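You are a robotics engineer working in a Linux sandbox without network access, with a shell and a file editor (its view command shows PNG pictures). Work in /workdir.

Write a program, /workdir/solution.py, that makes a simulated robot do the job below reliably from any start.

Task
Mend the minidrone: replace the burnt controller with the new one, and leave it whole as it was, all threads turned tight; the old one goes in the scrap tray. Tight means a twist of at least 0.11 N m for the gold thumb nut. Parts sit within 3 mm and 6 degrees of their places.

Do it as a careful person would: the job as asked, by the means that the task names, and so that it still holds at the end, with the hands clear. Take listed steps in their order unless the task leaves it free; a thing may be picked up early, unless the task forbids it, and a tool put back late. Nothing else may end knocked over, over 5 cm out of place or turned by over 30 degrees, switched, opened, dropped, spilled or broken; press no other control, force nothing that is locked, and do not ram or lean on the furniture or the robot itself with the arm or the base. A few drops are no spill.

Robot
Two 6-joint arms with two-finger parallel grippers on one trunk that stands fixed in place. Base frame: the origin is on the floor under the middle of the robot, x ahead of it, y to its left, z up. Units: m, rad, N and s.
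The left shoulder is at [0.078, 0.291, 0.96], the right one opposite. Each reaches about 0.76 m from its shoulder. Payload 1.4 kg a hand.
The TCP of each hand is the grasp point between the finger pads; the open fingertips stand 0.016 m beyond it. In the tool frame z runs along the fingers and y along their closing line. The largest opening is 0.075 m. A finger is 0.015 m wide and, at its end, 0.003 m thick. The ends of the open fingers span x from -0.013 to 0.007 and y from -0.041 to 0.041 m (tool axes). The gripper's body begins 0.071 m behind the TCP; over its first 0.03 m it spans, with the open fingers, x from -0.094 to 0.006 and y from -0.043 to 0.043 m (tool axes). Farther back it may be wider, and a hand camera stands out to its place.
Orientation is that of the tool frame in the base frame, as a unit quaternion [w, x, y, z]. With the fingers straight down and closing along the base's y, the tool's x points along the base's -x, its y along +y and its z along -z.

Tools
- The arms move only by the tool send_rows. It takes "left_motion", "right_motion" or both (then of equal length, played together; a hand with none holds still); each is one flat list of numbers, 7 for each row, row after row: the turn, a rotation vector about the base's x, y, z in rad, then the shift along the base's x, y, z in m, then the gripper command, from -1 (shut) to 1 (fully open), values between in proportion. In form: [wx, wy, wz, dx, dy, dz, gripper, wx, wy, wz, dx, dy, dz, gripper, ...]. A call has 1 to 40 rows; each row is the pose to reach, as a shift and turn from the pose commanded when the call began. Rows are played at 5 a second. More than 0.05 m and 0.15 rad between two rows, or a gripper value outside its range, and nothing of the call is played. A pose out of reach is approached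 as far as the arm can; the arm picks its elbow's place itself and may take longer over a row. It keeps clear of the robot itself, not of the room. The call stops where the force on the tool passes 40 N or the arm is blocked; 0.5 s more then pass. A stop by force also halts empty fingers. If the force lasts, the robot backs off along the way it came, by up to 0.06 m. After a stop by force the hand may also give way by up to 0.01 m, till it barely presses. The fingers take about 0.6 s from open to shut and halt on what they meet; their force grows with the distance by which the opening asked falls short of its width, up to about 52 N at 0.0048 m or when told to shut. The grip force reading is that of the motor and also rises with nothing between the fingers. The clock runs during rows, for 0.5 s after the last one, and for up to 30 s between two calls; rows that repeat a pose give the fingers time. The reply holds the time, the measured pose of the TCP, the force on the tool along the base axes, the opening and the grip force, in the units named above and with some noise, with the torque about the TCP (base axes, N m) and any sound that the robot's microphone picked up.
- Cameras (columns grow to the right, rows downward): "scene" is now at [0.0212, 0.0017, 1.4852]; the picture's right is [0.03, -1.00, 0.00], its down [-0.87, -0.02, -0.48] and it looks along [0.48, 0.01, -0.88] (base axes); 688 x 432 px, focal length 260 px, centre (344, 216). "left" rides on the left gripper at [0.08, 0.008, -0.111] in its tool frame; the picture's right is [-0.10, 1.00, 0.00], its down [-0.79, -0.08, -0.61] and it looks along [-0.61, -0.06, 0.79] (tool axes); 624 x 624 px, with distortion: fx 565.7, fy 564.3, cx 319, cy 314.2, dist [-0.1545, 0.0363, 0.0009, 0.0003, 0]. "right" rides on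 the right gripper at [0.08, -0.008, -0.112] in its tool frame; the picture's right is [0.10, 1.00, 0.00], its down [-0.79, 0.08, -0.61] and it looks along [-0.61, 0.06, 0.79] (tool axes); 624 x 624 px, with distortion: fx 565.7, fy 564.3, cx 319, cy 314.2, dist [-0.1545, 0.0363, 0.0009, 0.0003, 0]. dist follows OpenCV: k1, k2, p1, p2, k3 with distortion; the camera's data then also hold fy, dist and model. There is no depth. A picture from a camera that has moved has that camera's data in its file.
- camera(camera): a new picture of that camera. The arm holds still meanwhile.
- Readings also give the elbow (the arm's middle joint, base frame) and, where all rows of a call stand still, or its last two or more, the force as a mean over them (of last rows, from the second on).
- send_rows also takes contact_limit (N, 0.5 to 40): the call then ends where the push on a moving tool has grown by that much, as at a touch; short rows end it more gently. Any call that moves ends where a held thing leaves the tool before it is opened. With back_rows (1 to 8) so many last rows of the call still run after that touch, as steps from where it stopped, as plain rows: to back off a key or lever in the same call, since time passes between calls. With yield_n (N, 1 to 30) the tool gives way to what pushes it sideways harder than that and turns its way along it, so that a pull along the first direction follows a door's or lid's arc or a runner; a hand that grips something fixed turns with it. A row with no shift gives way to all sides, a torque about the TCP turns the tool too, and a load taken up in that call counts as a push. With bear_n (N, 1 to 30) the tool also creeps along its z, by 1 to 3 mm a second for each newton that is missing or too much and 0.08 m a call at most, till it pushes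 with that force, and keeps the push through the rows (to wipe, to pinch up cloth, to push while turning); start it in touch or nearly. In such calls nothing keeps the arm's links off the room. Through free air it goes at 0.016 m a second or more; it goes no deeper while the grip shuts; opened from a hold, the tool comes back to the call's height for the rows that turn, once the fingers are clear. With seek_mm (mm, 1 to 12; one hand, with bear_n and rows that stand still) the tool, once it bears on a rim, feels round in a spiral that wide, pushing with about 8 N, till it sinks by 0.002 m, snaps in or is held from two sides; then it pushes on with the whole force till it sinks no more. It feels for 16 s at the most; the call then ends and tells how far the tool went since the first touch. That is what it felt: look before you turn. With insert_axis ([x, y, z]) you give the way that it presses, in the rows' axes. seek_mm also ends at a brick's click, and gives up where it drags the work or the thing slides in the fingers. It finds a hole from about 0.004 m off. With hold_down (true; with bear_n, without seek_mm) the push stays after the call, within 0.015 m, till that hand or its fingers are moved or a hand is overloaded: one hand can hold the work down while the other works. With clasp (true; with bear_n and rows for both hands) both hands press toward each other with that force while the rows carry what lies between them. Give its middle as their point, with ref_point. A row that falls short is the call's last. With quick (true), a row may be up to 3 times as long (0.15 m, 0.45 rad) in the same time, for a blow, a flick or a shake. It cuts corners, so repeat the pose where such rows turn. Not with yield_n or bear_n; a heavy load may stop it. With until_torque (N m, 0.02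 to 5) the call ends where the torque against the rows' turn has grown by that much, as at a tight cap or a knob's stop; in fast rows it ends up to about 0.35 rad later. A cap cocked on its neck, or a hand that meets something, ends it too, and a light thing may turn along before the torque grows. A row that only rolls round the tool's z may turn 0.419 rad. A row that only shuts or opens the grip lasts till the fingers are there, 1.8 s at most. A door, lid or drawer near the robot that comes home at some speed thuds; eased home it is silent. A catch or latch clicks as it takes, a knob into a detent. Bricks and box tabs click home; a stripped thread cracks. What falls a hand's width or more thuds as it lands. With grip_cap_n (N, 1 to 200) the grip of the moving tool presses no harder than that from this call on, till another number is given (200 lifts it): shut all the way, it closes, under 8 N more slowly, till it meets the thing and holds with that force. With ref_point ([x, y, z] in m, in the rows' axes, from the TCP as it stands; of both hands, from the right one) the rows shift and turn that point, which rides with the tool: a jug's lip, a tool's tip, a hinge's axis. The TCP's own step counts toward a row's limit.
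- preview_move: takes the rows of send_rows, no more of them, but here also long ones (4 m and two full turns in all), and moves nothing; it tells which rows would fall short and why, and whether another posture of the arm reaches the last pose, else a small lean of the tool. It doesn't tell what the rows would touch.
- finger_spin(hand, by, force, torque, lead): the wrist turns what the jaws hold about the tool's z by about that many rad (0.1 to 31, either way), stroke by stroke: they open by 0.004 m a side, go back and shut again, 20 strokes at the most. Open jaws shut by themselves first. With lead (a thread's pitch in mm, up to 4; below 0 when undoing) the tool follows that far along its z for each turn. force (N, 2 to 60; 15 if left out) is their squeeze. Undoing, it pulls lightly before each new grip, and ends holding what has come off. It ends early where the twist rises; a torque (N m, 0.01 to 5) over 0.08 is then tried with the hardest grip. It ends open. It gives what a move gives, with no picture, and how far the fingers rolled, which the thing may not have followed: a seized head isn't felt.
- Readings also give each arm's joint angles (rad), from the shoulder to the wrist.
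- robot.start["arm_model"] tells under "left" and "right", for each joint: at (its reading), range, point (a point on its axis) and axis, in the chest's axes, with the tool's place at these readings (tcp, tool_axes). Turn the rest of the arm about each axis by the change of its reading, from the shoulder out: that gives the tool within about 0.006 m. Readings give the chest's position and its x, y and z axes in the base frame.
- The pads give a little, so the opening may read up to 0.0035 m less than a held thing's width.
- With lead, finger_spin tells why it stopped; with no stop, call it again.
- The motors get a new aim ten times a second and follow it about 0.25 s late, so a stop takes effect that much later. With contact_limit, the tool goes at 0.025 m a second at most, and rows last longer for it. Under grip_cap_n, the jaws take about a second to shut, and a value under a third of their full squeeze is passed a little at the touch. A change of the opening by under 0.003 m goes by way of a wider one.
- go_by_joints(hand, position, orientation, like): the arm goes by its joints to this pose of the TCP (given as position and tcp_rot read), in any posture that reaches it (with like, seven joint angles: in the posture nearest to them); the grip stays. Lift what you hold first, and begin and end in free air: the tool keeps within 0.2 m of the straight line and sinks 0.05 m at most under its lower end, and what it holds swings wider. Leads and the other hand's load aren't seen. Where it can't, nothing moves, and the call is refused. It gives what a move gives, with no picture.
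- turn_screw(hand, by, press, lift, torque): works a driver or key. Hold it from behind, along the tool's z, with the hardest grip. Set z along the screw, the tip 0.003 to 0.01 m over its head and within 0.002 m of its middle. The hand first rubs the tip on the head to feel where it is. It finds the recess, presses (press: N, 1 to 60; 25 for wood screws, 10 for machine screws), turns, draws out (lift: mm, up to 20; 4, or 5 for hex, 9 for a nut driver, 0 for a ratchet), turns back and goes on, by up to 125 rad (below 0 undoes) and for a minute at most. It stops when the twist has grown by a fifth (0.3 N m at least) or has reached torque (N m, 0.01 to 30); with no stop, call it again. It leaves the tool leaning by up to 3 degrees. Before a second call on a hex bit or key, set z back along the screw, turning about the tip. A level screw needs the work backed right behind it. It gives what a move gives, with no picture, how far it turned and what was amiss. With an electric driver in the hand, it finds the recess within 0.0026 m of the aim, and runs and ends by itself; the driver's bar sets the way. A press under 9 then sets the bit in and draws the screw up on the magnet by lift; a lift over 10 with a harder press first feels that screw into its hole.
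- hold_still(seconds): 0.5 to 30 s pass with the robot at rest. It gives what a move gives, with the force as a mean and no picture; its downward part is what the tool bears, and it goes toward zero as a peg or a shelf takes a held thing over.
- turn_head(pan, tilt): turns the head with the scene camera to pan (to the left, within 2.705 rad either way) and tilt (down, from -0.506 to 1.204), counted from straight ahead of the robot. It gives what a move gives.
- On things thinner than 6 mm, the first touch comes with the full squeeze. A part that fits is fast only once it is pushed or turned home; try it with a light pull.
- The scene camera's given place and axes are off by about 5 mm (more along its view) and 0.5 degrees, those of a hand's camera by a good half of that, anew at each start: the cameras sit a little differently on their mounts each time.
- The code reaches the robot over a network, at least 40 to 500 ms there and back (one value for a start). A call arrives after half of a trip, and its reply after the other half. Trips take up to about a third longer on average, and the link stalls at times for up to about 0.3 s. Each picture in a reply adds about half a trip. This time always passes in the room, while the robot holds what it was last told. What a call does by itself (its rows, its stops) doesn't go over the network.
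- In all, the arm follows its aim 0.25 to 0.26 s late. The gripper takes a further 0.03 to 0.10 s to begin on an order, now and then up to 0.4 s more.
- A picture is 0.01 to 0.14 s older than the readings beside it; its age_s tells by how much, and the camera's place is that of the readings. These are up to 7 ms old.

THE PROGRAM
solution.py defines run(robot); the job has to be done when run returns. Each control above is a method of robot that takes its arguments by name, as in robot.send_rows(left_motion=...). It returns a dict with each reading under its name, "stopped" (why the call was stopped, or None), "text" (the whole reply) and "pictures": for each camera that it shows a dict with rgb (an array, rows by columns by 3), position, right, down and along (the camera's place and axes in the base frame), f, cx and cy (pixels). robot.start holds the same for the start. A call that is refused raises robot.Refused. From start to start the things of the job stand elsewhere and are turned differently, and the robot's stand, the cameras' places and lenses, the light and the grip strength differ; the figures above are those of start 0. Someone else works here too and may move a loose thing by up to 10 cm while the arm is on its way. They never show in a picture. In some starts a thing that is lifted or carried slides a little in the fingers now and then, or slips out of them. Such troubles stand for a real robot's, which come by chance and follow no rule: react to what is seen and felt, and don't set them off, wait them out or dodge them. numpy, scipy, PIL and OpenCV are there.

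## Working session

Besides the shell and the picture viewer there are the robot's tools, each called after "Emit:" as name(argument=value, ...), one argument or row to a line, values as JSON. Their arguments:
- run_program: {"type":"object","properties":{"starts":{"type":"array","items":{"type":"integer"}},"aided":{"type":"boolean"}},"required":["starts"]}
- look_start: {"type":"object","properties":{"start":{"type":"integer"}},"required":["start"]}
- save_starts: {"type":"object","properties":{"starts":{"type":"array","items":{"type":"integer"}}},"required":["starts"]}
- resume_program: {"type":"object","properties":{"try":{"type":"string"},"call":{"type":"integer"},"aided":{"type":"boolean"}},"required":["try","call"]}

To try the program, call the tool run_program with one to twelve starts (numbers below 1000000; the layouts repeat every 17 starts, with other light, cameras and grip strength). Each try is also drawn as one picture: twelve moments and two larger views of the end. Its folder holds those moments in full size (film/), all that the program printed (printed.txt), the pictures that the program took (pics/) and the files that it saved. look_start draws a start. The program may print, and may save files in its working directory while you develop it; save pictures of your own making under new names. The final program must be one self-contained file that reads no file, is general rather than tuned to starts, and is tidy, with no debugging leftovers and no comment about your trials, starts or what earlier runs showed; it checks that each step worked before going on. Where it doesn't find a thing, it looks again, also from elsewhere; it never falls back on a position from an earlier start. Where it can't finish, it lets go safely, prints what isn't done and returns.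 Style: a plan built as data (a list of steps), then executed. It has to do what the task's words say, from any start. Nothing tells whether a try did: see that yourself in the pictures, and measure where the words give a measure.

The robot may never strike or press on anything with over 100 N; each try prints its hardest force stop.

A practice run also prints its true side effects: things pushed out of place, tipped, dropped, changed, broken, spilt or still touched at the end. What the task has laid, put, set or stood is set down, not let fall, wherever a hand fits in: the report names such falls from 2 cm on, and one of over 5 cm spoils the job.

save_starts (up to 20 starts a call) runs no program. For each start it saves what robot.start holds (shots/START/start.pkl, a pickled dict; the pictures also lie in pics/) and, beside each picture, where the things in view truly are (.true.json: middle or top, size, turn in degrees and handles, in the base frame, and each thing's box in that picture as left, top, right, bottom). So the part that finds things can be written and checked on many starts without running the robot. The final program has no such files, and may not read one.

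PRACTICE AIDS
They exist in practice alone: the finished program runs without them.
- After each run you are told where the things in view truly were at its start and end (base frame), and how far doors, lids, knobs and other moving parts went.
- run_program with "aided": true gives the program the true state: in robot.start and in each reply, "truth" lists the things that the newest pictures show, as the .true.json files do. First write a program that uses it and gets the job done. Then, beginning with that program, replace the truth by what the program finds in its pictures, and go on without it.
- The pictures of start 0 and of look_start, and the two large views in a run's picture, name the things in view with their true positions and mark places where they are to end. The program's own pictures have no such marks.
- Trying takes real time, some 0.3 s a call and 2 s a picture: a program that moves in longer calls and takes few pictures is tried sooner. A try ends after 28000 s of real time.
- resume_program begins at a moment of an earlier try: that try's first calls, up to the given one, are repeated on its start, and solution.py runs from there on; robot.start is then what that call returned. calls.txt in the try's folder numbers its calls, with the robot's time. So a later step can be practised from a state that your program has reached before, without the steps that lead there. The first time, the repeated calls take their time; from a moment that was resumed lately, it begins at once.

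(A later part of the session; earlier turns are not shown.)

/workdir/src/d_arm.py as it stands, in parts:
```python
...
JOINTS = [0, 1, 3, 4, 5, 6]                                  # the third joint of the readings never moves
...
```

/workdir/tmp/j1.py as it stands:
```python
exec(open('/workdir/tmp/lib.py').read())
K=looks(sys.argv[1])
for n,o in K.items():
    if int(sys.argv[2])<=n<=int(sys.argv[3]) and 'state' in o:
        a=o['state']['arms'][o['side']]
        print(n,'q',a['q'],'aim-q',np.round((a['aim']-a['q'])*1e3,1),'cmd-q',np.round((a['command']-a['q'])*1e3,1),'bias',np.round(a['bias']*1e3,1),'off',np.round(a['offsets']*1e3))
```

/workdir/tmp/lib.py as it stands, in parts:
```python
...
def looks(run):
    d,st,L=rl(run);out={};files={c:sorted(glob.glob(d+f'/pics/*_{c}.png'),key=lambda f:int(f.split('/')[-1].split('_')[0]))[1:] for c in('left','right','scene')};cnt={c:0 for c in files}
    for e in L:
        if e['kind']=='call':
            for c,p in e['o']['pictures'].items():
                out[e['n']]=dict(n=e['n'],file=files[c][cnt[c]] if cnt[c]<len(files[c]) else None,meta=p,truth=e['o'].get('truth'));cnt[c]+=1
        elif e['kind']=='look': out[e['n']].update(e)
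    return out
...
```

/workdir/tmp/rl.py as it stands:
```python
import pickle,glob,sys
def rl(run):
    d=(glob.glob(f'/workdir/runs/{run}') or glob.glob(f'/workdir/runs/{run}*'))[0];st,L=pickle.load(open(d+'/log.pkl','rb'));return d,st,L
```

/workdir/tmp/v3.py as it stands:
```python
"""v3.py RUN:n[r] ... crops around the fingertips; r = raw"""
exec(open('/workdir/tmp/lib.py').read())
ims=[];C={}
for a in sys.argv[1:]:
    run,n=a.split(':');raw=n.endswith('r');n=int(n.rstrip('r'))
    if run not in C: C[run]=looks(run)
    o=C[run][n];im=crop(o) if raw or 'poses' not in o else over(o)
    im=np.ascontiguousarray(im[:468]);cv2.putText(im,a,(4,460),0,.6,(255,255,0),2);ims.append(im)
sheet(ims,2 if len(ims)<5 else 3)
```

View /workdir/tmp/a.png

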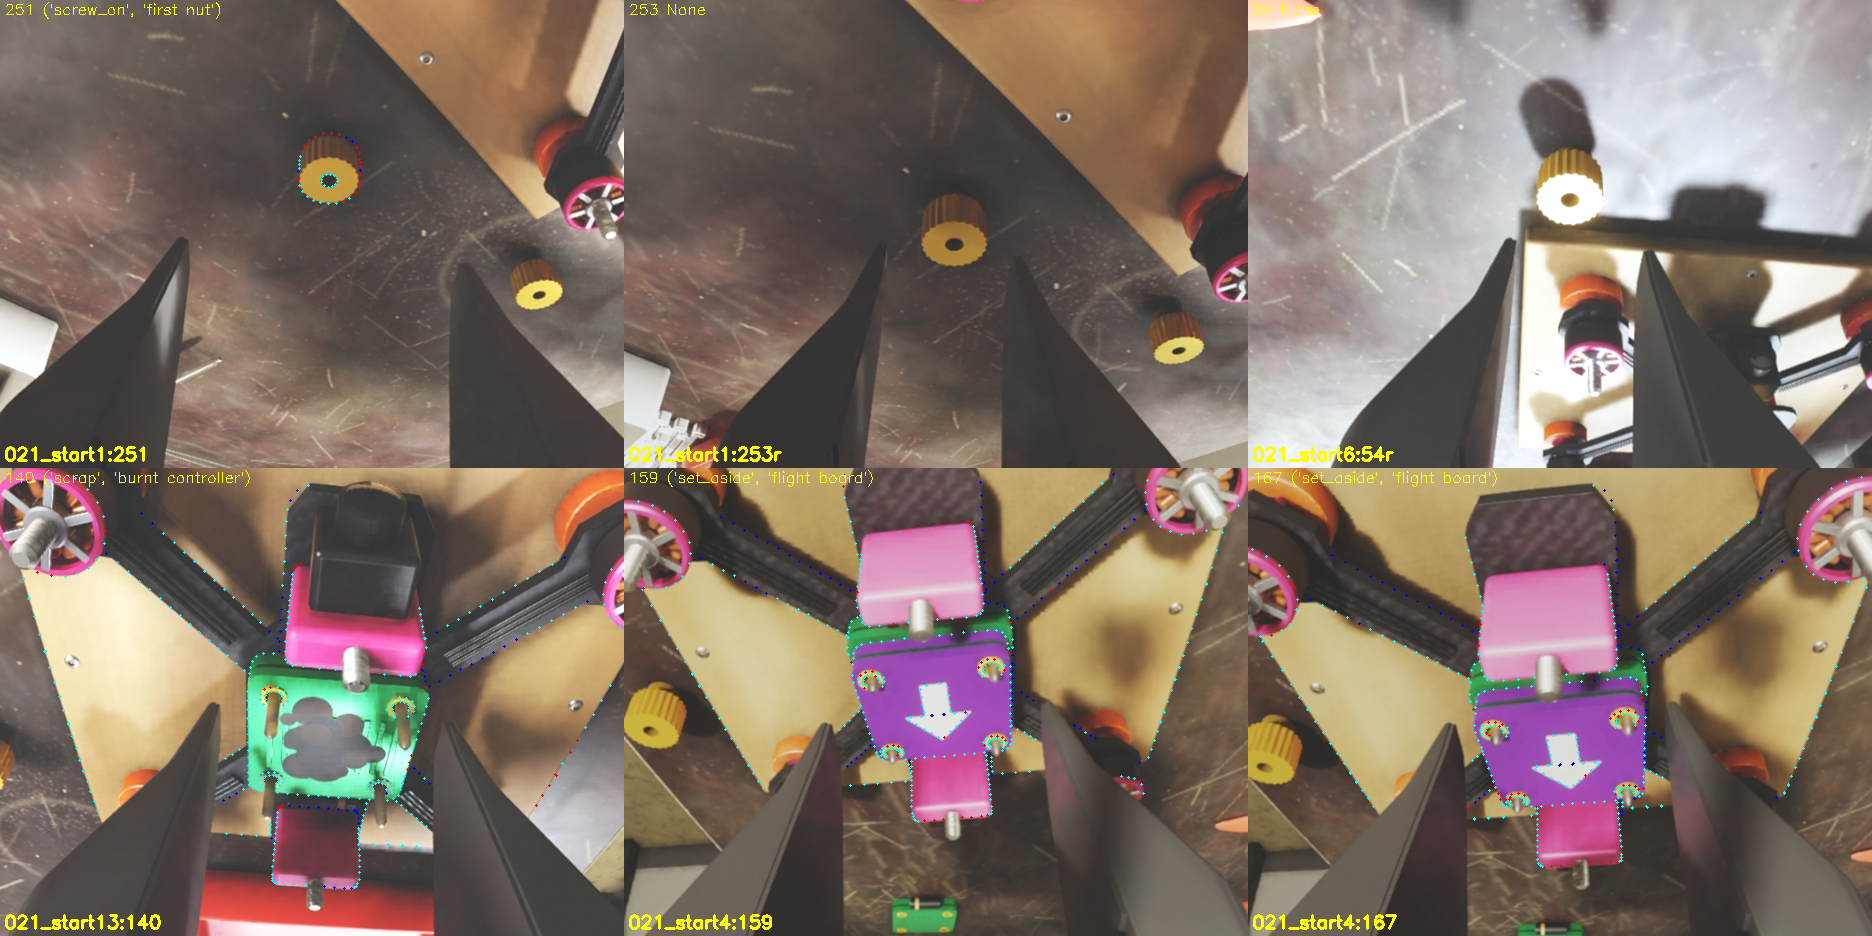

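```bash
cd /workdir; cat > tmp/j4.py <<'E'
"""readings per call: j4.py RUN lo hi"""
exec(open('/workdir/tmp/lib.py').read())
d,st,L=rl(sys.argv[1]);lo,hi=map(int,sys.argv[2:4]);p0=None
for e in L:
    if e['kind']=='call' and e['name']=='send_rows' and lo<=e['n']<=hi:
        side=[k for k in e['kw'] if 'motion' in k][0].split('_')[0];o=e['o'];p=np.array(o[side+'_position'])*1e3
        p0=p if p0 is None else p0
        print(e['n'],len(e['kw'][side+'_motion'])//7,'rows',np.round(p-p0,1),'F',o[side+'_wrist_force'],'T',o[side+'_ft_torque'],'gap',o[side+'_finger_gap'],o[side+'_grasp_force'],np.array(o[side+'_joint angles'])[JOINTS],o['stopped'] or '')
E
python3 tmp/j4.py 021_start13 137 141; python3 tmp/j4.py 021_start1 141 146;python3 tmp/j4.py 021_start1 161 166; python3 tmp/j1.py 021_start4 155 168; python3 tmp/j4.py 021_start4 144 150;  python3 tmp/j4.py 021_start6 49 52
```

```text
137 11 rows [0. 0. 0.] F [1.4, -0.7, 2.3] T [0.02, 0.08, 0.05] gap 0.0579 0.1 [ 0.572  0.539  1.709  0.803  1.393 -0.983] 
139 5 rows [-0.3  1.3 -9.8] F [1.4, -1.2, 2.6] T [-0.03, 0.1, 0.01] gap 0.0579 0.0 [ 0.576  0.555  1.726  0.768  1.393 -0.979] 
141 3 rows [ -0.9   1.  -12.8] F [0.2, -1.1, 2.6] T [0.02, 0.07, 0.08] gap 0.0451 23.3 [ 0.576  0.564  1.726  0.764  1.395 -0.979] 
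141 12 rows [0. 0. 0.] F [1.5, -0.5, 1.9] T [-0.02, 0.08, -0.06] gap 0.0579 0.1 [ 0.812  0.773  1.279  0.852  1.339 -0.705] 
143 5 rows [ -0.2   0.  -10.6] F [1.0, 0.5, 2.6] T [-0.01, 0.07, -0.11] gap 0.0579 0.1 [ 0.813  0.792  1.288  0.833  1.34  -0.703] 
145 3 rows [  0.    0.4 -12.1] F [0.7, 0.1, 5.6] T [-0.02, 0.16, -0.03] gap 0.0422 20.6 [ 0.813  0.791  1.297  0.822  1.346 -0.702] 
146 13 rows [-1.5  3.2  9.1] F [0.6, -0.4, -2.9] T [-0.1, -0.04, -0.05] gap 0.0422 21.8 [ 0.813  0.771  1.243  0.909  1.351 -0.703] 
161 11 rows [0. 0. 0.] F [-0.9, -1.6, 2.6] T [0.05, 0.09, 0.05] gap 0.0582 0.1 [ 0.295  0.461  1.93   0.719  1.367 -1.803] 
163 7 rows [ -0.2   0.7 -11.8] F [1.1, -1.3, 2.1] T [0.03, 0.1, 0.04] gap 0.0582 0.0 [ 0.297  0.485  1.946  0.675  1.367 -1.799] 
165 3 rows [ -1.6   0.7 -13.3] F [1.2, -0.7, 5.1] T [0.08, 0.18, 0.05] gap 0.0421 22.0 [ 0.298  0.485  1.955  0.667  1.367 -1.798] 
166 7 rows [-0.8  0.3  2.3] F [0.8, -0.4, -3.2] T [0.07, -0.07, 0.08] gap 0.0421 21.8 [ 0.298  0.445  1.943  0.709  1.368 -1.798] 
155 q [ 0.369  0.995  0.731  1.276  1.295 -1.162] aim-q [-1.4  5.   7.2 -7.1 -2.4 -3.8] cmd-q [  9.    8.7 -50.6  23.5  29.7 -21. ] bias [ 17.9  31.7 -72.9  46.5  48.2  -2.2] off [  3.   9.   1.   8. -19. -17.   9.  -0.   3.]
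157 q [ 0.364  1.     0.866  1.137  1.291 -1.155] aim-q [-2.8 -4.7 -2.7  6.3  1.8 -4.3] cmd-q [ 22.6  55.  -60.5  36.8  65.9   8.5] bias [ 16.2  28.9 -74.5  50.3  49.2  -4.8] off [ -2.   7.  -2.   9. -21. -18.  10.   1.   2.]
159 q [ 0.367  0.991  0.874  1.138  1.293 -1.159] aim-q [ 0.9  4.  -4.2  2.4  2.4  3.5] cmd-q [ 24.6  61.  -63.6  36.6  67.6  13.7] bias [ 16.8  31.3 -77.   51.7  50.7  -2.7] off [ -1.   8.  -2.  10. -19. -16.  10.   0.   3.]
161 q [ 0.368  0.992  0.904  1.1    1.295 -1.157] aim-q [-1.9  6.  -0.6  3.  -2.  -0.7] cmd-q [ 15.7  65.3 -62.6  38.7  52.7   1.1] bias [ 16.8  31.3 -77.   51.7  50.7  -2.7] off [ -1.   8.  -2.   9. -19. -17.  10.   0.   3.]
163 q [ 0.369  0.993  0.901  1.1    1.297 -1.156] aim-q [-2.7  5.6  0.6  4.5 -3.8 -0.3] cmd-q [ 21.6  64.9 -61.4  40.2  62.8  12. ] bias [ 15.2  34.7 -76.6  54.4  48.4  -2.9] off [ -2.   9.  -2.   9. -21. -18.  10.   1.   2.]
165 q [ 0.37   0.994  0.901  1.098  1.298 -1.155] aim-q [-1.9  5.5 -3.4  8.3 -1.8 -0.3] cmd-q [ 20.7  68.2 -65.1  46.7  62.5  11.8] bias [ 14.   38.  -78.7  59.4  47.2  -3.1] off [ -2.   7.  -2.   9. -22. -17.  10.   1.   2.]
167 q [ 0.369  1.012  0.902  1.1    1.297 -1.155] aim-q [ -1.2 -12.2  -1.3   5.6  -0.3  -0.9] cmd-q [ 20.3  53.8 -65.   49.   62.9  11. ] bias [ 13.3  30.7 -79.5  62.7  47.   -3.6] off [ -1.   8.  -2.   9. -21. -19.  10.   1.   2.]
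144 24 rows [0. 0. 0.] F [0.1, -0.2, 2.4] T [-0.04, 0.08, -0.07] gap 0.0153 20.9 [-0.086  0.983  0.979  0.796  1.604 -0.061] 
145 6 rows [  0.6   0.2 -11.9] F [-0.3, -0.7, 2.4] T [-0.05, 0.1, -0.06] gap 0.0153 20.6 [-0.086  0.993  1.007  0.754  1.606 -0.059] 
146 3 rows [ -0.2   0.1 -16.7] F [0.4, 0.0, 2.7] T [-0.04, 0.12, -0.05] gap 0.0153 20.4 [-0.087  0.993  1.023  0.737  1.606 -0.059] 
147 3 rows [ -0.1   0.  -17.2] F [-2.1, 0.5, 4.4] T [-0.1, 0.26, -0.06] gap 0.0153 20.6 [-0.087  0.995  1.025  0.735  1.606 -0.059] 
148 6 rows [  0.5  -3.8 -13.9] F [7.0, 0.1, 1.3] T [-0.09, 0.25, -0.07] gap 0.0153 20.6 [-0.07   0.965  1.072  0.693  1.641 -0.054] 
149 3 rows [  3.8  -1.6 -13.6] F [7.5, 0.2, -0.5] T [-0.07, 0.05, -0.09] gap 0.0312 0.2 [-0.068  0.965  1.077  0.672  1.653 -0.054] 
150 8 rows [ 6.4 -3.1  9.7] F [1.0, 0.7, -2.5] T [-0.05, -0.11, -0.09] gap 0.0312 0.1 [-0.054  0.916  1.086  0.677  1.695 -0.047] 
49 15 rows [0. 0. 0.] F [-9.7, -1.1, -0.4] T [-0.01, -0.03, 0.05] gap 0.0185 25.6 [ 0.201  1.011  0.939  1.121  1.335 -1.372] 
50 6 rows [ 4.6  1.1 -1.2] F [-0.1, 0.6, 1.7] T [0.06, 0.08, 0.05] gap 0.0185 25.1 [ 0.201  1.014  0.939  1.101  1.335 -1.372] 
51 3 rows [ 3.4  0.5 -1.1] F [-4.9, -0.5, -0.1] T [0.11, -0.04, 0.06] gap 0.0185 25.9 [ 0.201  1.012  0.942  1.103  1.335 -1.37 ] 
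52 3 rows [ 4.1  1.5 -0.5] F [1.8, 0.1, -0.4] T [-0.02, 0.0, -0.01] gap 0.0333 0.0 [ 0.201  1.011  0.939  1.103  1.333 -1.37 ] 
```

```bash
cd /workdir; python3 tmp/v3.py 021_start4:151 021_start4:143 021_start13:140r 021_start1:147 021_start1:144r 021_start1:155
```

```text
(no output)
```

```bash
cd /workdir; python3 - <<'E'
exec(open('/workdir/tmp/lib.py').read())
import re,collections
for run in ('021_start4','021_start1','021_start13','021_start6'):
    d,st,L=rl(run);c=collections.defaultdict(list)
    for e in L:
        if e['kind']=='call':
            for l in e['o']['text'].split('\n'):
                k=re.sub(r'[-\d.]+','#',l)[:110]
                if not re.match(r'(left|right|time|chest|head)',k): c[k].append(e['n'])
    print(run,{k:(v if len(v)<12 else len(v)) for k,v in c.items()})
K=looks('021_start4')
for n,o in K.items():
    if 'state' in o and (n<30 or n%10 in(0,1)):
        a=o['state']['arms'][o['side']];print(n,'q',np.round(a['q'],2),'cmd-q',np.round((a['command']-a['q'])*1e3),'bias',np.round(a['bias']*1e3))
E
```

```text
021_start4 {'taken': 68}
021_start1 {'taken': 93}
021_start13 {'taken': 52}
021_start6 {'taken': 22}
6 q [0.39 0.81 0.95 1.17 1.57 0.  ] cmd-q [  7.  26. -17.  22.  15.  11.] bias [0. 0. 0. 0. 0. 0.]
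8 q [ 0.39  0.93  0.79  1.15  1.16 -1.  ] cmd-q [ -8.  26. -15.  21. -18. -13.] bias [0. 0. 0. 0. 0. 0.]
10 q [ 0.38  0.93  0.92  1.04  1.15 -1.  ] cmd-q [ 10.  17.  10. -20.  22.  16.] bias [ 1. -6. -3. -2.  4.  0.]
12 q [ 0.39  0.91  0.93  1.03  1.15 -1.  ] cmd-q [  9.  31.   7. -19.  22.  13.] bias [ 1. -0. -6. -3.  5. -1.]
14 q [ 0.39  0.92  0.92  1.03  1.15 -1.  ] cmd-q [  7.  24.  17. -28.  19.  19.] bias [ 0. -3. -1. -8.  3.  2.]
16 q [ 0.39  0.92  0.97  0.98  1.15 -1.  ] cmd-q [  3.  24.  21. -33.  14.  14.] bias [ 0. -3. -1. -8.  3.  2.]
18 q [ 0.38  0.92  0.98  0.95  1.15 -1.  ] cmd-q [ -8.  24. -10.  21. -18. -15.] bias [ -1.  -3.   3. -13.   2.   1.]
20 q [ 0.38  0.92  0.97  0.96  1.15 -1.  ] cmd-q [ -6.  30. -22.  30. -16. -15.] bias [-1. -4.  4. -4. -0.  0.]
22 q [ 0.38  0.92  0.97  0.97  1.15 -1.  ] cmd-q [ -6.  33. -27.  29. -15. -15.] bias [ 1. -1. -2.  5. -0. -0.]
24 q [ 0.38  0.93  0.97  0.98  1.15 -0.99] cmd-q [ -9.  32. -25.  29. -22. -21.] bias [ 1.  2. -7.  9.  0. -0.]
26 q [ 0.38  0.92  0.97  0.97  1.15 -1.  ] cmd-q [ -8.  38. -37.  36. -20. -22.] bias [-0.  3. -8. 11. -3. -3.]
28 q [ 0.38  0.93  0.95  0.99  1.15 -1.  ] cmd-q [ -8.  28. -18.  26. -19. -18.] bias [ -0.   7. -15.  15.  -3.  -5.]
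30 q [ 0.38  0.93  0.95  0.99  1.15 -1.  ] cmd-q [ -9.  27. -13.  20. -20. -17.] bias [-1.  3. -9. 13. -3. -4.]
40 q [ 0.38  0.93  0.95  0.99  1.15 -1.  ] cmd-q [ -7.  30. -25.  26. -19. -20.] bias [  0.   5. -13.  12.  -3.  -3.]
50 q [ 0.38  0.92  0.96  0.98  1.15 -0.99] cmd-q [ -8.  36. -33.  35. -20. -22.] bias [ 1.  2. -8. 11. -1. -3.]
61 q [0.54 0.95 0.9  1.05 2.01 1.05] cmd-q [  9.  20. -22.  29.  32.  15.] bias [  0.   5. -13.  15.  -3.  -5.]
80 q [ 0.3   0.97  0.82  1.32  1.34 -1.39] cmd-q [ 8. 30. -4. -8. 14. 12.] bias [  0.   3. -17.  11.  -2.  -4.]
90 q [ 0.3   0.96  0.87  1.24  1.33 -1.37] cmd-q [ -7.  33. -26.  26. -19. -19.] bias [ 1.  2. -9.  6. -0. -2.]
100 q [ 0.3   0.96  0.87  1.25  1.33 -1.38] cmd-q [ -9.  29. -22.  29. -20. -21.] bias [-1.  2. -8. 11. -3. -6.]
110 q [ 0.3   0.97  0.84  1.28  1.33 -1.39] cmd-q [ -7.  24.  -8.  11. -20. -15.] bias [ -1.   4. -11.  13.  -2.  -3.]
121 q [0.32 0.96 0.83 1.29 1.84 1.42] cmd-q [  9.  28. -19.  24.  22.  20.] bias [ 0. -0. -2.  4. -3. -2.]
130 q [0.25 0.41 1.93 0.5  1.65 0.25] cmd-q [ -1.   7. -87. 100. -11.  -9.] bias [ 0. -0. -2.  4. -3. -2.]
140 q [ 0.36  0.97  0.86  1.17  1.29 -1.16] cmd-q [ 26.  62. -63.  33.  67.  12.] bias [ 18.  32. -73.  47.  48.  -2.]
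151 q [-0.05  0.92  1.09  0.68  1.69 -0.05] cmd-q [  10.   21. -159.  151.   23.    6.] bias [ 18.  32. -73.  47.  48.  -2.]
161 q [ 0.37  0.99  0.9   1.1   1.29 -1.16] cmd-q [ 16.  65. -63.  39.  53.   1.] bias [ 17.  31. -77.  52.  51.  -3.]
```

View /workdir/tmp/a.png

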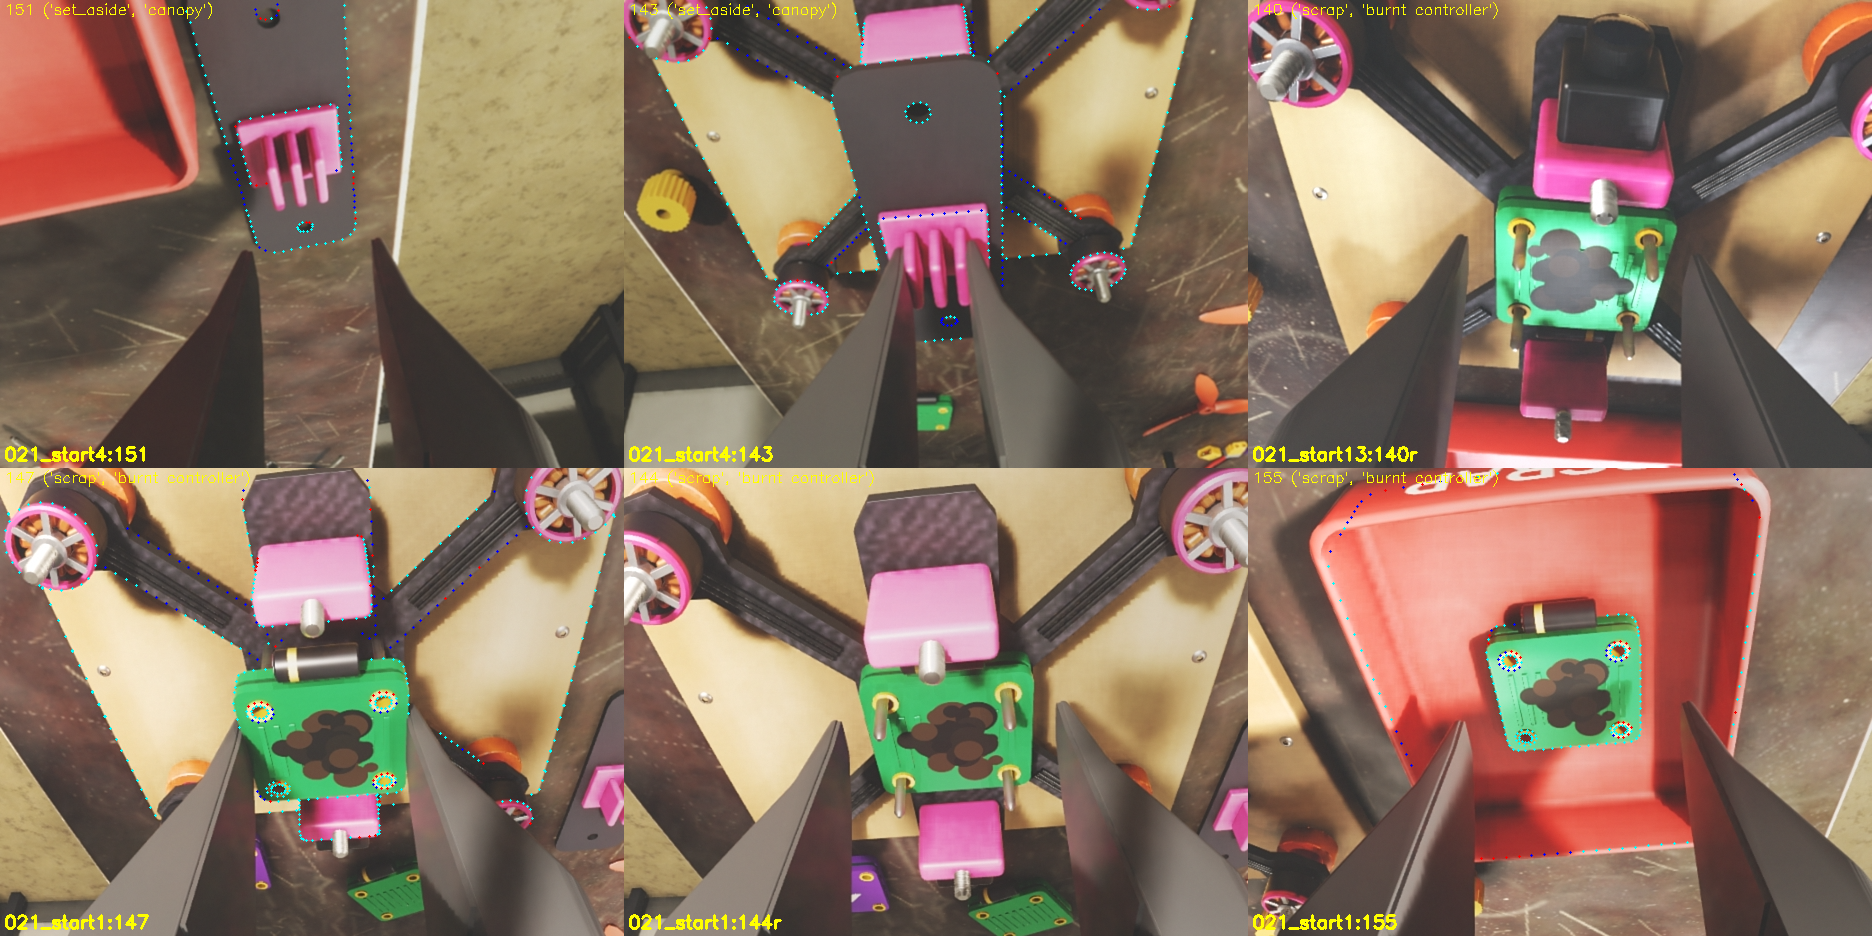

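```bash
cd /workdir && cat build.sh && wc -l src/*.py && cat src/a_geometry.py src/b_vision.py
```

```text
#!/bin/bash
cd /workdir; cat src/a_geometry.py src/b_vision.py src/c_models.py src/d_arm.py src/e_bench.py src/f_job.py src/z_dev.py ${1:+src/$1.py} > solution.py; python3 -m py_compile solution.py
    85 src/a_geometry.py
   217 src/b_vision.py
    60 src/base0.py
   114 src/c_models.py
   246 src/d_arm.py
   148 src/e_bench.py
   537 src/f_job.py
   112 src/vis0.py
    19 src/x1.py
    30 src/x2.py
    63 src/x3.py
    15 src/x4.py
    15 src/x4b.py
    63 src/x5.py
    67 src/x6.py
    19 src/x7.py
    15 src/x7b.py
    20 src/x8.py
     7 src/x9.py
    43 src/x_common.py
    83 src/z_dev.py
  1978 total
from collections import namedtuple

import cv2
import numpy as np
from scipy.ndimage import maximum_filter1d
from scipy.spatial import ConvexHull
from scipy.spatial.transform import Rotation


# ------------------------------------------------------------------ geometry

def rot(vector):
    return cv2.Rodrigues(np.asarray(vector, float))[0]


def rotvec(matrix):
    return Rotation.from_matrix(matrix).as_rotvec()


def pose(turn=np.eye(3), place=(0, 0, 0)):
    T = np.eye(4)
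    T[:3, :3], T[:3, 3] = turn, place
    return T


def shift(x=0.0, y=0.0, z=0.0):
    return pose(place=(x, y, z))


def spin(yaw):
    return pose(rot([0, 0, yaw]))


def twist(x):
    """The pose given by three shifts and a rotation vector."""
    return pose(rot(x[3:]), x[:3])


def inv(T):
    return pose(T[:3, :3].T, -T[:3, :3].T @ T[:3, 3])


def apply(T, points):
    return np.asarray(points) @ T[:3, :3].T + T[:3, 3]


def difference(A, B):
    """Shift and turn, in the outer axes, that take pose B to pose A."""
    return np.r_[A[:3, 3] - B[:3, 3], rotvec(A[:3, :3] @ B[:3, :3].T)]


def moved(T, step):
    return pose(rot(step[3:]) @ T[:3, :3], T[:3, 3] + step[:3])


def wrap(angle):
    return (angle + np.pi) % (2 * np.pi) - np.pi


def yaw_of(T):
    return np.arctan2(T[1, 0] - T[0, 1], T[0, 0] + T[1, 1])


def lean_of(T):
    return np.arccos(np.clip(T[2, 2], -1, 1))


def level(T, z):
    """The pose stood upright at height z."""
    return shift(T[0, 3], T[1, 3], z) @ spin(yaw_of(T))


def circle(radius, centre=(0, 0), corners=24):
    angles = np.arange(corners) * 2 * np.pi / corners
    return np.c_[np.cos(angles), np.sin(angles)] * radius + centre


def box(half_x, half_y, rounding=0.0, centre=(0, 0)):
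    points = []
    for quarter, (sx, sy) in enumerate([(1, 1), (-1, 1), (-1, -1), (1, -1)]):
        for part in np.linspace(0, 1, 4) if rounding else [0]:
            angle = (quarter + part) * np.pi / 2
            points.append([sx * (half_x - rounding) + rounding * np.cos(angle),
                           sy * (half_y - rounding) + rounding * np.sin(angle)])
    return np.array(points) + centre


# -------------------------------------------------------------------- vision

# Weights of red, green and blue that are higher inside a surface than around it.
PINK, WOOD, GOLD = (.5, -1, .5), (.6, .4, -.5), (.5, .5, -1)
GREEN, PURPLE, RED = (-.5, 1, -.5), (.2, -1, .8), (1, -.5, -.5)
LIGHT, DARK, BRASS = (.4, .4, .2), (-.4, -.4, -.2), (.6, .6, -.85)
ANY = (0, 0, 0)                                              # any change of colour counts


class View:
    """A picture with its lens."""

    def __init__(self, picture):
        self.rgb = np.asarray(picture['rgb'], np.float32)
        self.smooth = cv2.GaussianBlur(self.rgb, (0, 0), 0.7)
        self.size = np.array(self.rgb.shape[1::-1])
        self.focal = np.array([picture['f'], picture.get('fy', picture['f'])])
        self.centre = np.array([picture['cx'], picture['cy']])
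        self.dist = np.array(picture.get('dist', np.zeros(5)), float)
        axes = np.array([picture['right'], picture['down'], picture['along']]).T
        self.given = pose(rot(rotvec(axes)), picture['position'])

    def pixels(self, points):
        depth = np.maximum(points[..., 2], 1e-3)
        x, y = points[..., 0] / depth, points[..., 1] / depth
        r = np.minimum(x * x + y * y, 1.2)
        k1, k2, p1, p2, k3 = self.dist
        gain = 1 + r * (k1 + r * (k2 + r * k3))
        return np.stack([x * gain + 2 * p1 * x * y + p2 * (r + 2 * x * x),
                         y * gain + p1 * (r + 2 * y * y) + 2 * p2 * x * y], -1) * self.focal + self.centre

    def rays(self, pixels):
        matrix = np.array([[self.focal[0], 0, self.centre[0]], [0, self.focal[1], self.centre[1]], [0, 0, 1]])
        flat = cv2.undistortPoints(np.array(pixels, float).reshape(-1, 1, 2), matrix, self.dist)[:, 0]
        return np.c_[flat, np.ones(len(flat))]

    def shows(self, points):
        uv = self.pixels(points)
        return (points[:, 2] > 0.02) & (uv > 4).all(1) & (uv < self.size - 5).all(1)

    def colours(self, uv):
        uv = uv.astype(np.float32)
        return cv2.remap(self.smooth, uv[..., 0], uv[..., 1], cv2.INTER_CUBIC, borderMode=cv2.BORDER_REPLICATE)

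    def top_view(self, eye, screens, places, height):
        """The colours at a grid of places on a level plane, and which of them the camera sees."""
        points = apply(inv(eye), np.c_[places.reshape(-1, 2), np.full(places.size // 2, height)])
        seen = self.shows(points)
        for planes in screens:
            seen[seen] = ~hidden(points[seen], planes)
        return self.colours(self.pixels(points).reshape(places.shape)).clip(0, 255), seen.reshape(places.shape[:2])

    def normals(self, C, points, tangents):
        """Where edge points appear, and the outward direction of their edge there."""
        uv = self.pixels(apply(C, points))
        along = self.pixels(apply(C, points + tangents * 1e-4)) - uv
        along /= np.linalg.norm(along, axis=1)[:, None] + 1e-12
        return uv, np.c_[-along[:, 1], along[:, 0]]

    def edges(self, uv, normals, tints, reach):
        """Offset and trust of the best edge across each point."""
        steps = np.arange(-reach - 1, reach + 1.01, 0.5)
        line = self.colours(uv[:, None] + steps[None, :, None] * normals[:, None])
        drop, steps = line[:, :-2] - line[:, 2:], steps[1:-1]
        slope = np.where(tints.any(1)[:, None], np.einsum('nsc,nc->ns', drop, tints), .7 * np.linalg.norm(drop, axis=2))
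        rows, last = np.arange(len(uv)), len(steps) - 2
        peak = np.clip((slope * np.exp(-.5 * (steps / reach) ** 2)).argmax(1), 1, last)
        for _ in range(2):
            here = slope[rows, peak]
            peak = np.clip(peak + (slope[rows, peak + 1] > here) - (slope[rows, peak - 1] > here), 1, last)
        before, here, after = (slope[rows, peak + i] for i in (-1, 0, 1))
        found = (here >= before) & (here >= after)
        offset = steps[peak] + found * .25 * (before - after) / np.minimum(before - 2 * here + after, -1e-6)
        return offset, np.clip((here * found - 2) / 8, 0, 1)


class Prism:
    """A convex upright piece of a model. With a tint, its outline is looked for; if solid, it hides others."""

    def __init__(self, outline, bottom, top, tint=None, solid=True, spacing=0.003):
        self.corners, self.bottom, self.top = np.array(outline, float), bottom, top
        self.tint, self.solid, self.spacing = tint, solid and top > bottom, spacing
        sides = np.roll(self.corners, -1, 0) - self.corners
        lengths = np.linalg.norm(sides, axis=1)
        self.along = sides / lengths[:, None]
        self.outward = np.c_[self.along[:, 1], -self.along[:, 0]]
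        self.offsets = (self.outward * self.corners).sum(1)
        counts = np.maximum(1, np.round(lengths / spacing).astype(int))
        self.side = np.repeat(np.arange(len(sides)), counts)
        parts = np.concatenate([(np.arange(n) + .5) / n for n in counts])
        self.points = self.corners[self.side] + sides[self.side] * parts[:, None]
        self.planes = np.r_[np.c_[self.outward, 0 * lengths, -self.offsets], [[0, 0, 1, -top], [0, 0, -1, bottom]]]

    def outline(self, eye):
        """Points and tangents of the silhouette seen from above."""
        facing = self.outward @ eye[:2] > self.offsets
        heights = np.where(facing[self.side], self.bottom, self.top)
        points, tangents = [np.c_[self.points, heights]], [np.c_[self.along[self.side], 0 * heights]]
        heights = np.arange(self.bottom + self.spacing / 2, self.top - self.spacing / 2, self.spacing / 1.5)
        for i in np.nonzero(facing != np.roll(facing, 1))[0]:
            points.append(np.c_[np.tile(self.corners[i], (len(heights), 1)), heights])
            tangents.append(np.tile([0, 0, -1. if facing[i] else 1.], (len(heights), 1)))
        return np.concatenate(points), np.concatenate(tangents)


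def hidden(points, planes):
    """Which points lie in or behind a convex body, all in the camera's frame."""
    slope = points @ planes[:, :3].T
    with np.errstate(divide='ignore', invalid='ignore'):
        cut = -planes[:, 3] / slope
    enters, leaves = np.where(slope < 0, cut, 0).max(1), np.where(slope > 0, cut, 1).min(1)
    return (enters < leaves) & (enters < 0.995)


def visible_edges(view, models, poses, screens):
    """For each model at its pose, the points, tangents and tints of the edges that nothing hides."""
    solids = [(piece, piece.planes @ inv(C)) for model, C in zip(models, poses) for piece in model if piece.solid]
    solids += [(None, planes) for planes in screens]
    lines = [(i, piece, *piece.outline(inv(C)[:3, 3]))
             for i, (model, C) in enumerate(zip(models, poses)) for piece in model if piece.tint]
    line = np.concatenate([np.full(len(points), n) for n, (_, _, points, _) in enumerate(lines)])
    points, tangents = (np.concatenate([entry[k] for entry in lines]) for k in (2, 3))
    seen = np.concatenate([apply(poses[i], points) for i, _, points, _ in lines])
    keep = np.nonzero(view.shows(seen))[0]
    for solid, planes in solids:
        own = np.array([piece is solid for _, piece, _, _ in lines])[line[keep]]
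        keep = keep[own | ~hidden(seen[keep], planes)]
    owner = np.array([entry[0] for entry in lines])[line]
    tints = np.array([entry[1].tint for entry in lines], float)[line]
    return [(points[part], tangents[part], tints[part]) for part in (keep[owner[keep] == i] for i in range(len(models)))]


def refine(views, places, edges, spread, reaches):
    """Finds the numbers x that pull outlines onto the edges in the pictures.

    For each outline there is a view, and places(x) and edges(poses) give its pose in the camera's frame and
    its visible edges. Spread is how large each number may be. Gives x, and for each outline how many of its
    points lie on an edge and how many are in view."""
    spread = np.array(spread, float)
    free = np.nonzero(spread)[0]
    x, prior = np.zeros(len(spread)), np.diag(spread[free] ** -2)
    for reach in reaches:
        poses, matches = places(x), []
        for view, C, (points, tangents, tints) in zip(views, poses, edges(poses)):
            uv, normals = view.normals(C, points, tangents)
            offset, trust = view.edges(uv, normals, tints, reach) if len(points) else (np.zeros(0), np.zeros(0))
            matches.append((view, points, uv + offset[:, None] * normals, normals, trust))
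        for _ in range(3):
            tried = np.array([places(x)] + [places(x + 1e-5 * nudge) for nudge in np.eye(len(x))[free]])
            normal, pull, counts = prior.copy(), prior @ x[free], []
            for i, (view, points, aims, normals, trust) in enumerate(matches):
                seen = points @ tried[:, i, :3, :3].transpose(0, 2, 1) + tried[:, i, None, :3, 3]
                misses = ((view.pixels(seen) - aims) * normals).sum(-1)
                miss, slopes = misses[0], (misses[1:] - misses[0]) / 1e-5
                weight = trust / (1 + (3 * miss / reach) ** 2) ** 2
                normal += (slopes * weight) @ slopes.T
                pull += slopes @ (weight * miss)
                counts.append((trust[np.abs(miss) < 1].sum(), len(miss)))
            x[free] -= np.linalg.solve(normal, pull)
    return x, np.array(counts)


def slide(view, poses, edges, span, turns=(0,), scales=(1,)):
    """Shifts, turns and scales outlines together over the picture. Gives the best move in the camera's frame."""
    points = np.concatenate([apply(C, edge[0]) for C, edge in zip(poses, edges)])
    tangents = np.concatenate([edge[1] @ C[:3, :3].T for C, edge in zip(poses, edges)])
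    tints = np.concatenate([edge[2] for edge in edges])
    if not len(points):
        return np.eye(4)
    uv, normals = view.normals(np.eye(4), points, tangents)
    small = cv2.GaussianBlur(cv2.resize(view.rgb, None, fx=.25, fy=.25, interpolation=cv2.INTER_AREA), (0, 0), 0.8)
    half = int(span) // 4
    rim = half + 40
    slopes = np.pad(np.dstack([np.gradient(small, axis=1), np.gradient(small, axis=0)]), ((rim, rim), (rim, rim), (0, 0)))
    middle, best = uv.mean(0), (-np.inf,)
    weights = -np.c_[tints * normals[:, :1], tints * normals[:, 1:]].astype(np.float32)
    for turn in turns:
        for scale in scales:
            cells = np.round(((uv - middle) @ rot([0, 0, turn])[:2, :2].T * scale + middle - 1.5) / 4).astype(int) + rim
            score = sum(np.clip(slopes[v - half:v + half + 1, u - half:u + half + 1] @ weight, -3, 8)
                        for (u, v), weight in zip(cells, weights))
            row, column = np.unravel_index(score.argmax(), score.shape)
            best = max(best, (score.max(), turn, scale, 4. * (column - half), 4. * (row - half)))
    _, turn, scale, *offset = best
    old, new = (ray / np.linalg.norm(ray) for ray in view.rays([middle, middle + offset]))
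    depth = np.linalg.norm(points.mean(0))
    return pose(rot(np.cross(old, new)) @ rot(old * turn)) @ pose(place=old * depth * (1 / scale - 1))


def grid(centre, radius, cell):
    steps = np.arange(-int(radius / cell), int(radius / cell) + 1) * cell
    return np.stack(np.meshgrid(centre[0] + steps, centre[1] + steps, indexing='ij'), -1)


def patches(view, eye, screens, kind, centre, radius):
    """The places on the bench where something has the colour and size of this kind, the likeliest first."""
    cell = kind.patch / 5
    places = grid(centre, radius + 2 * kind.patch, cell)
    colours, seen = view.top_view(eye, screens, places, BENCH + kind.height)
    if not seen.any():
        return []
    saturation = cv2.cvtColor(colours, cv2.COLOR_RGB2HSV)[..., 1]
    grey = np.median(colours[seen & (saturation <= np.median(saturation[seen]))], 0) + 1
    hue, saturation, value = cv2.split(cv2.cvtColor(colours / grey * grey.mean(), cv2.COLOR_RGB2HSV))
    like = seen * np.exp(-(wrap(np.radians(hue - kind.hue)) / .45) ** 4) * np.clip(3 * saturation * value / (value + 20), 0, 1)
    away = np.linalg.norm(grid((0, 0), 11.5, 1), axis=-1)
    inside, around = (cv2.filter2D(like, -1, mask) / np.maximum(cv2.filter2D(1. * seen, -1, mask), .7 * mask.sum())
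                      for mask in (np.clip(6 - away, 0, 1), 1. * (np.abs(away - 9) < 2)))
    score, found = (inside - around) * (np.linalg.norm(places - centre[:2], axis=-1) < radius), []
    while score.max() > .15 and len(found) < 4:
        best = np.unravel_index(score.argmax(), score.shape)
        near = np.linalg.norm(places - places[best], axis=-1) < 2 * kind.patch
        found.append(shift(*places[near & (score > .85 * score[best])].mean(0), BENCH))
        score[near] = 0
    return found
```

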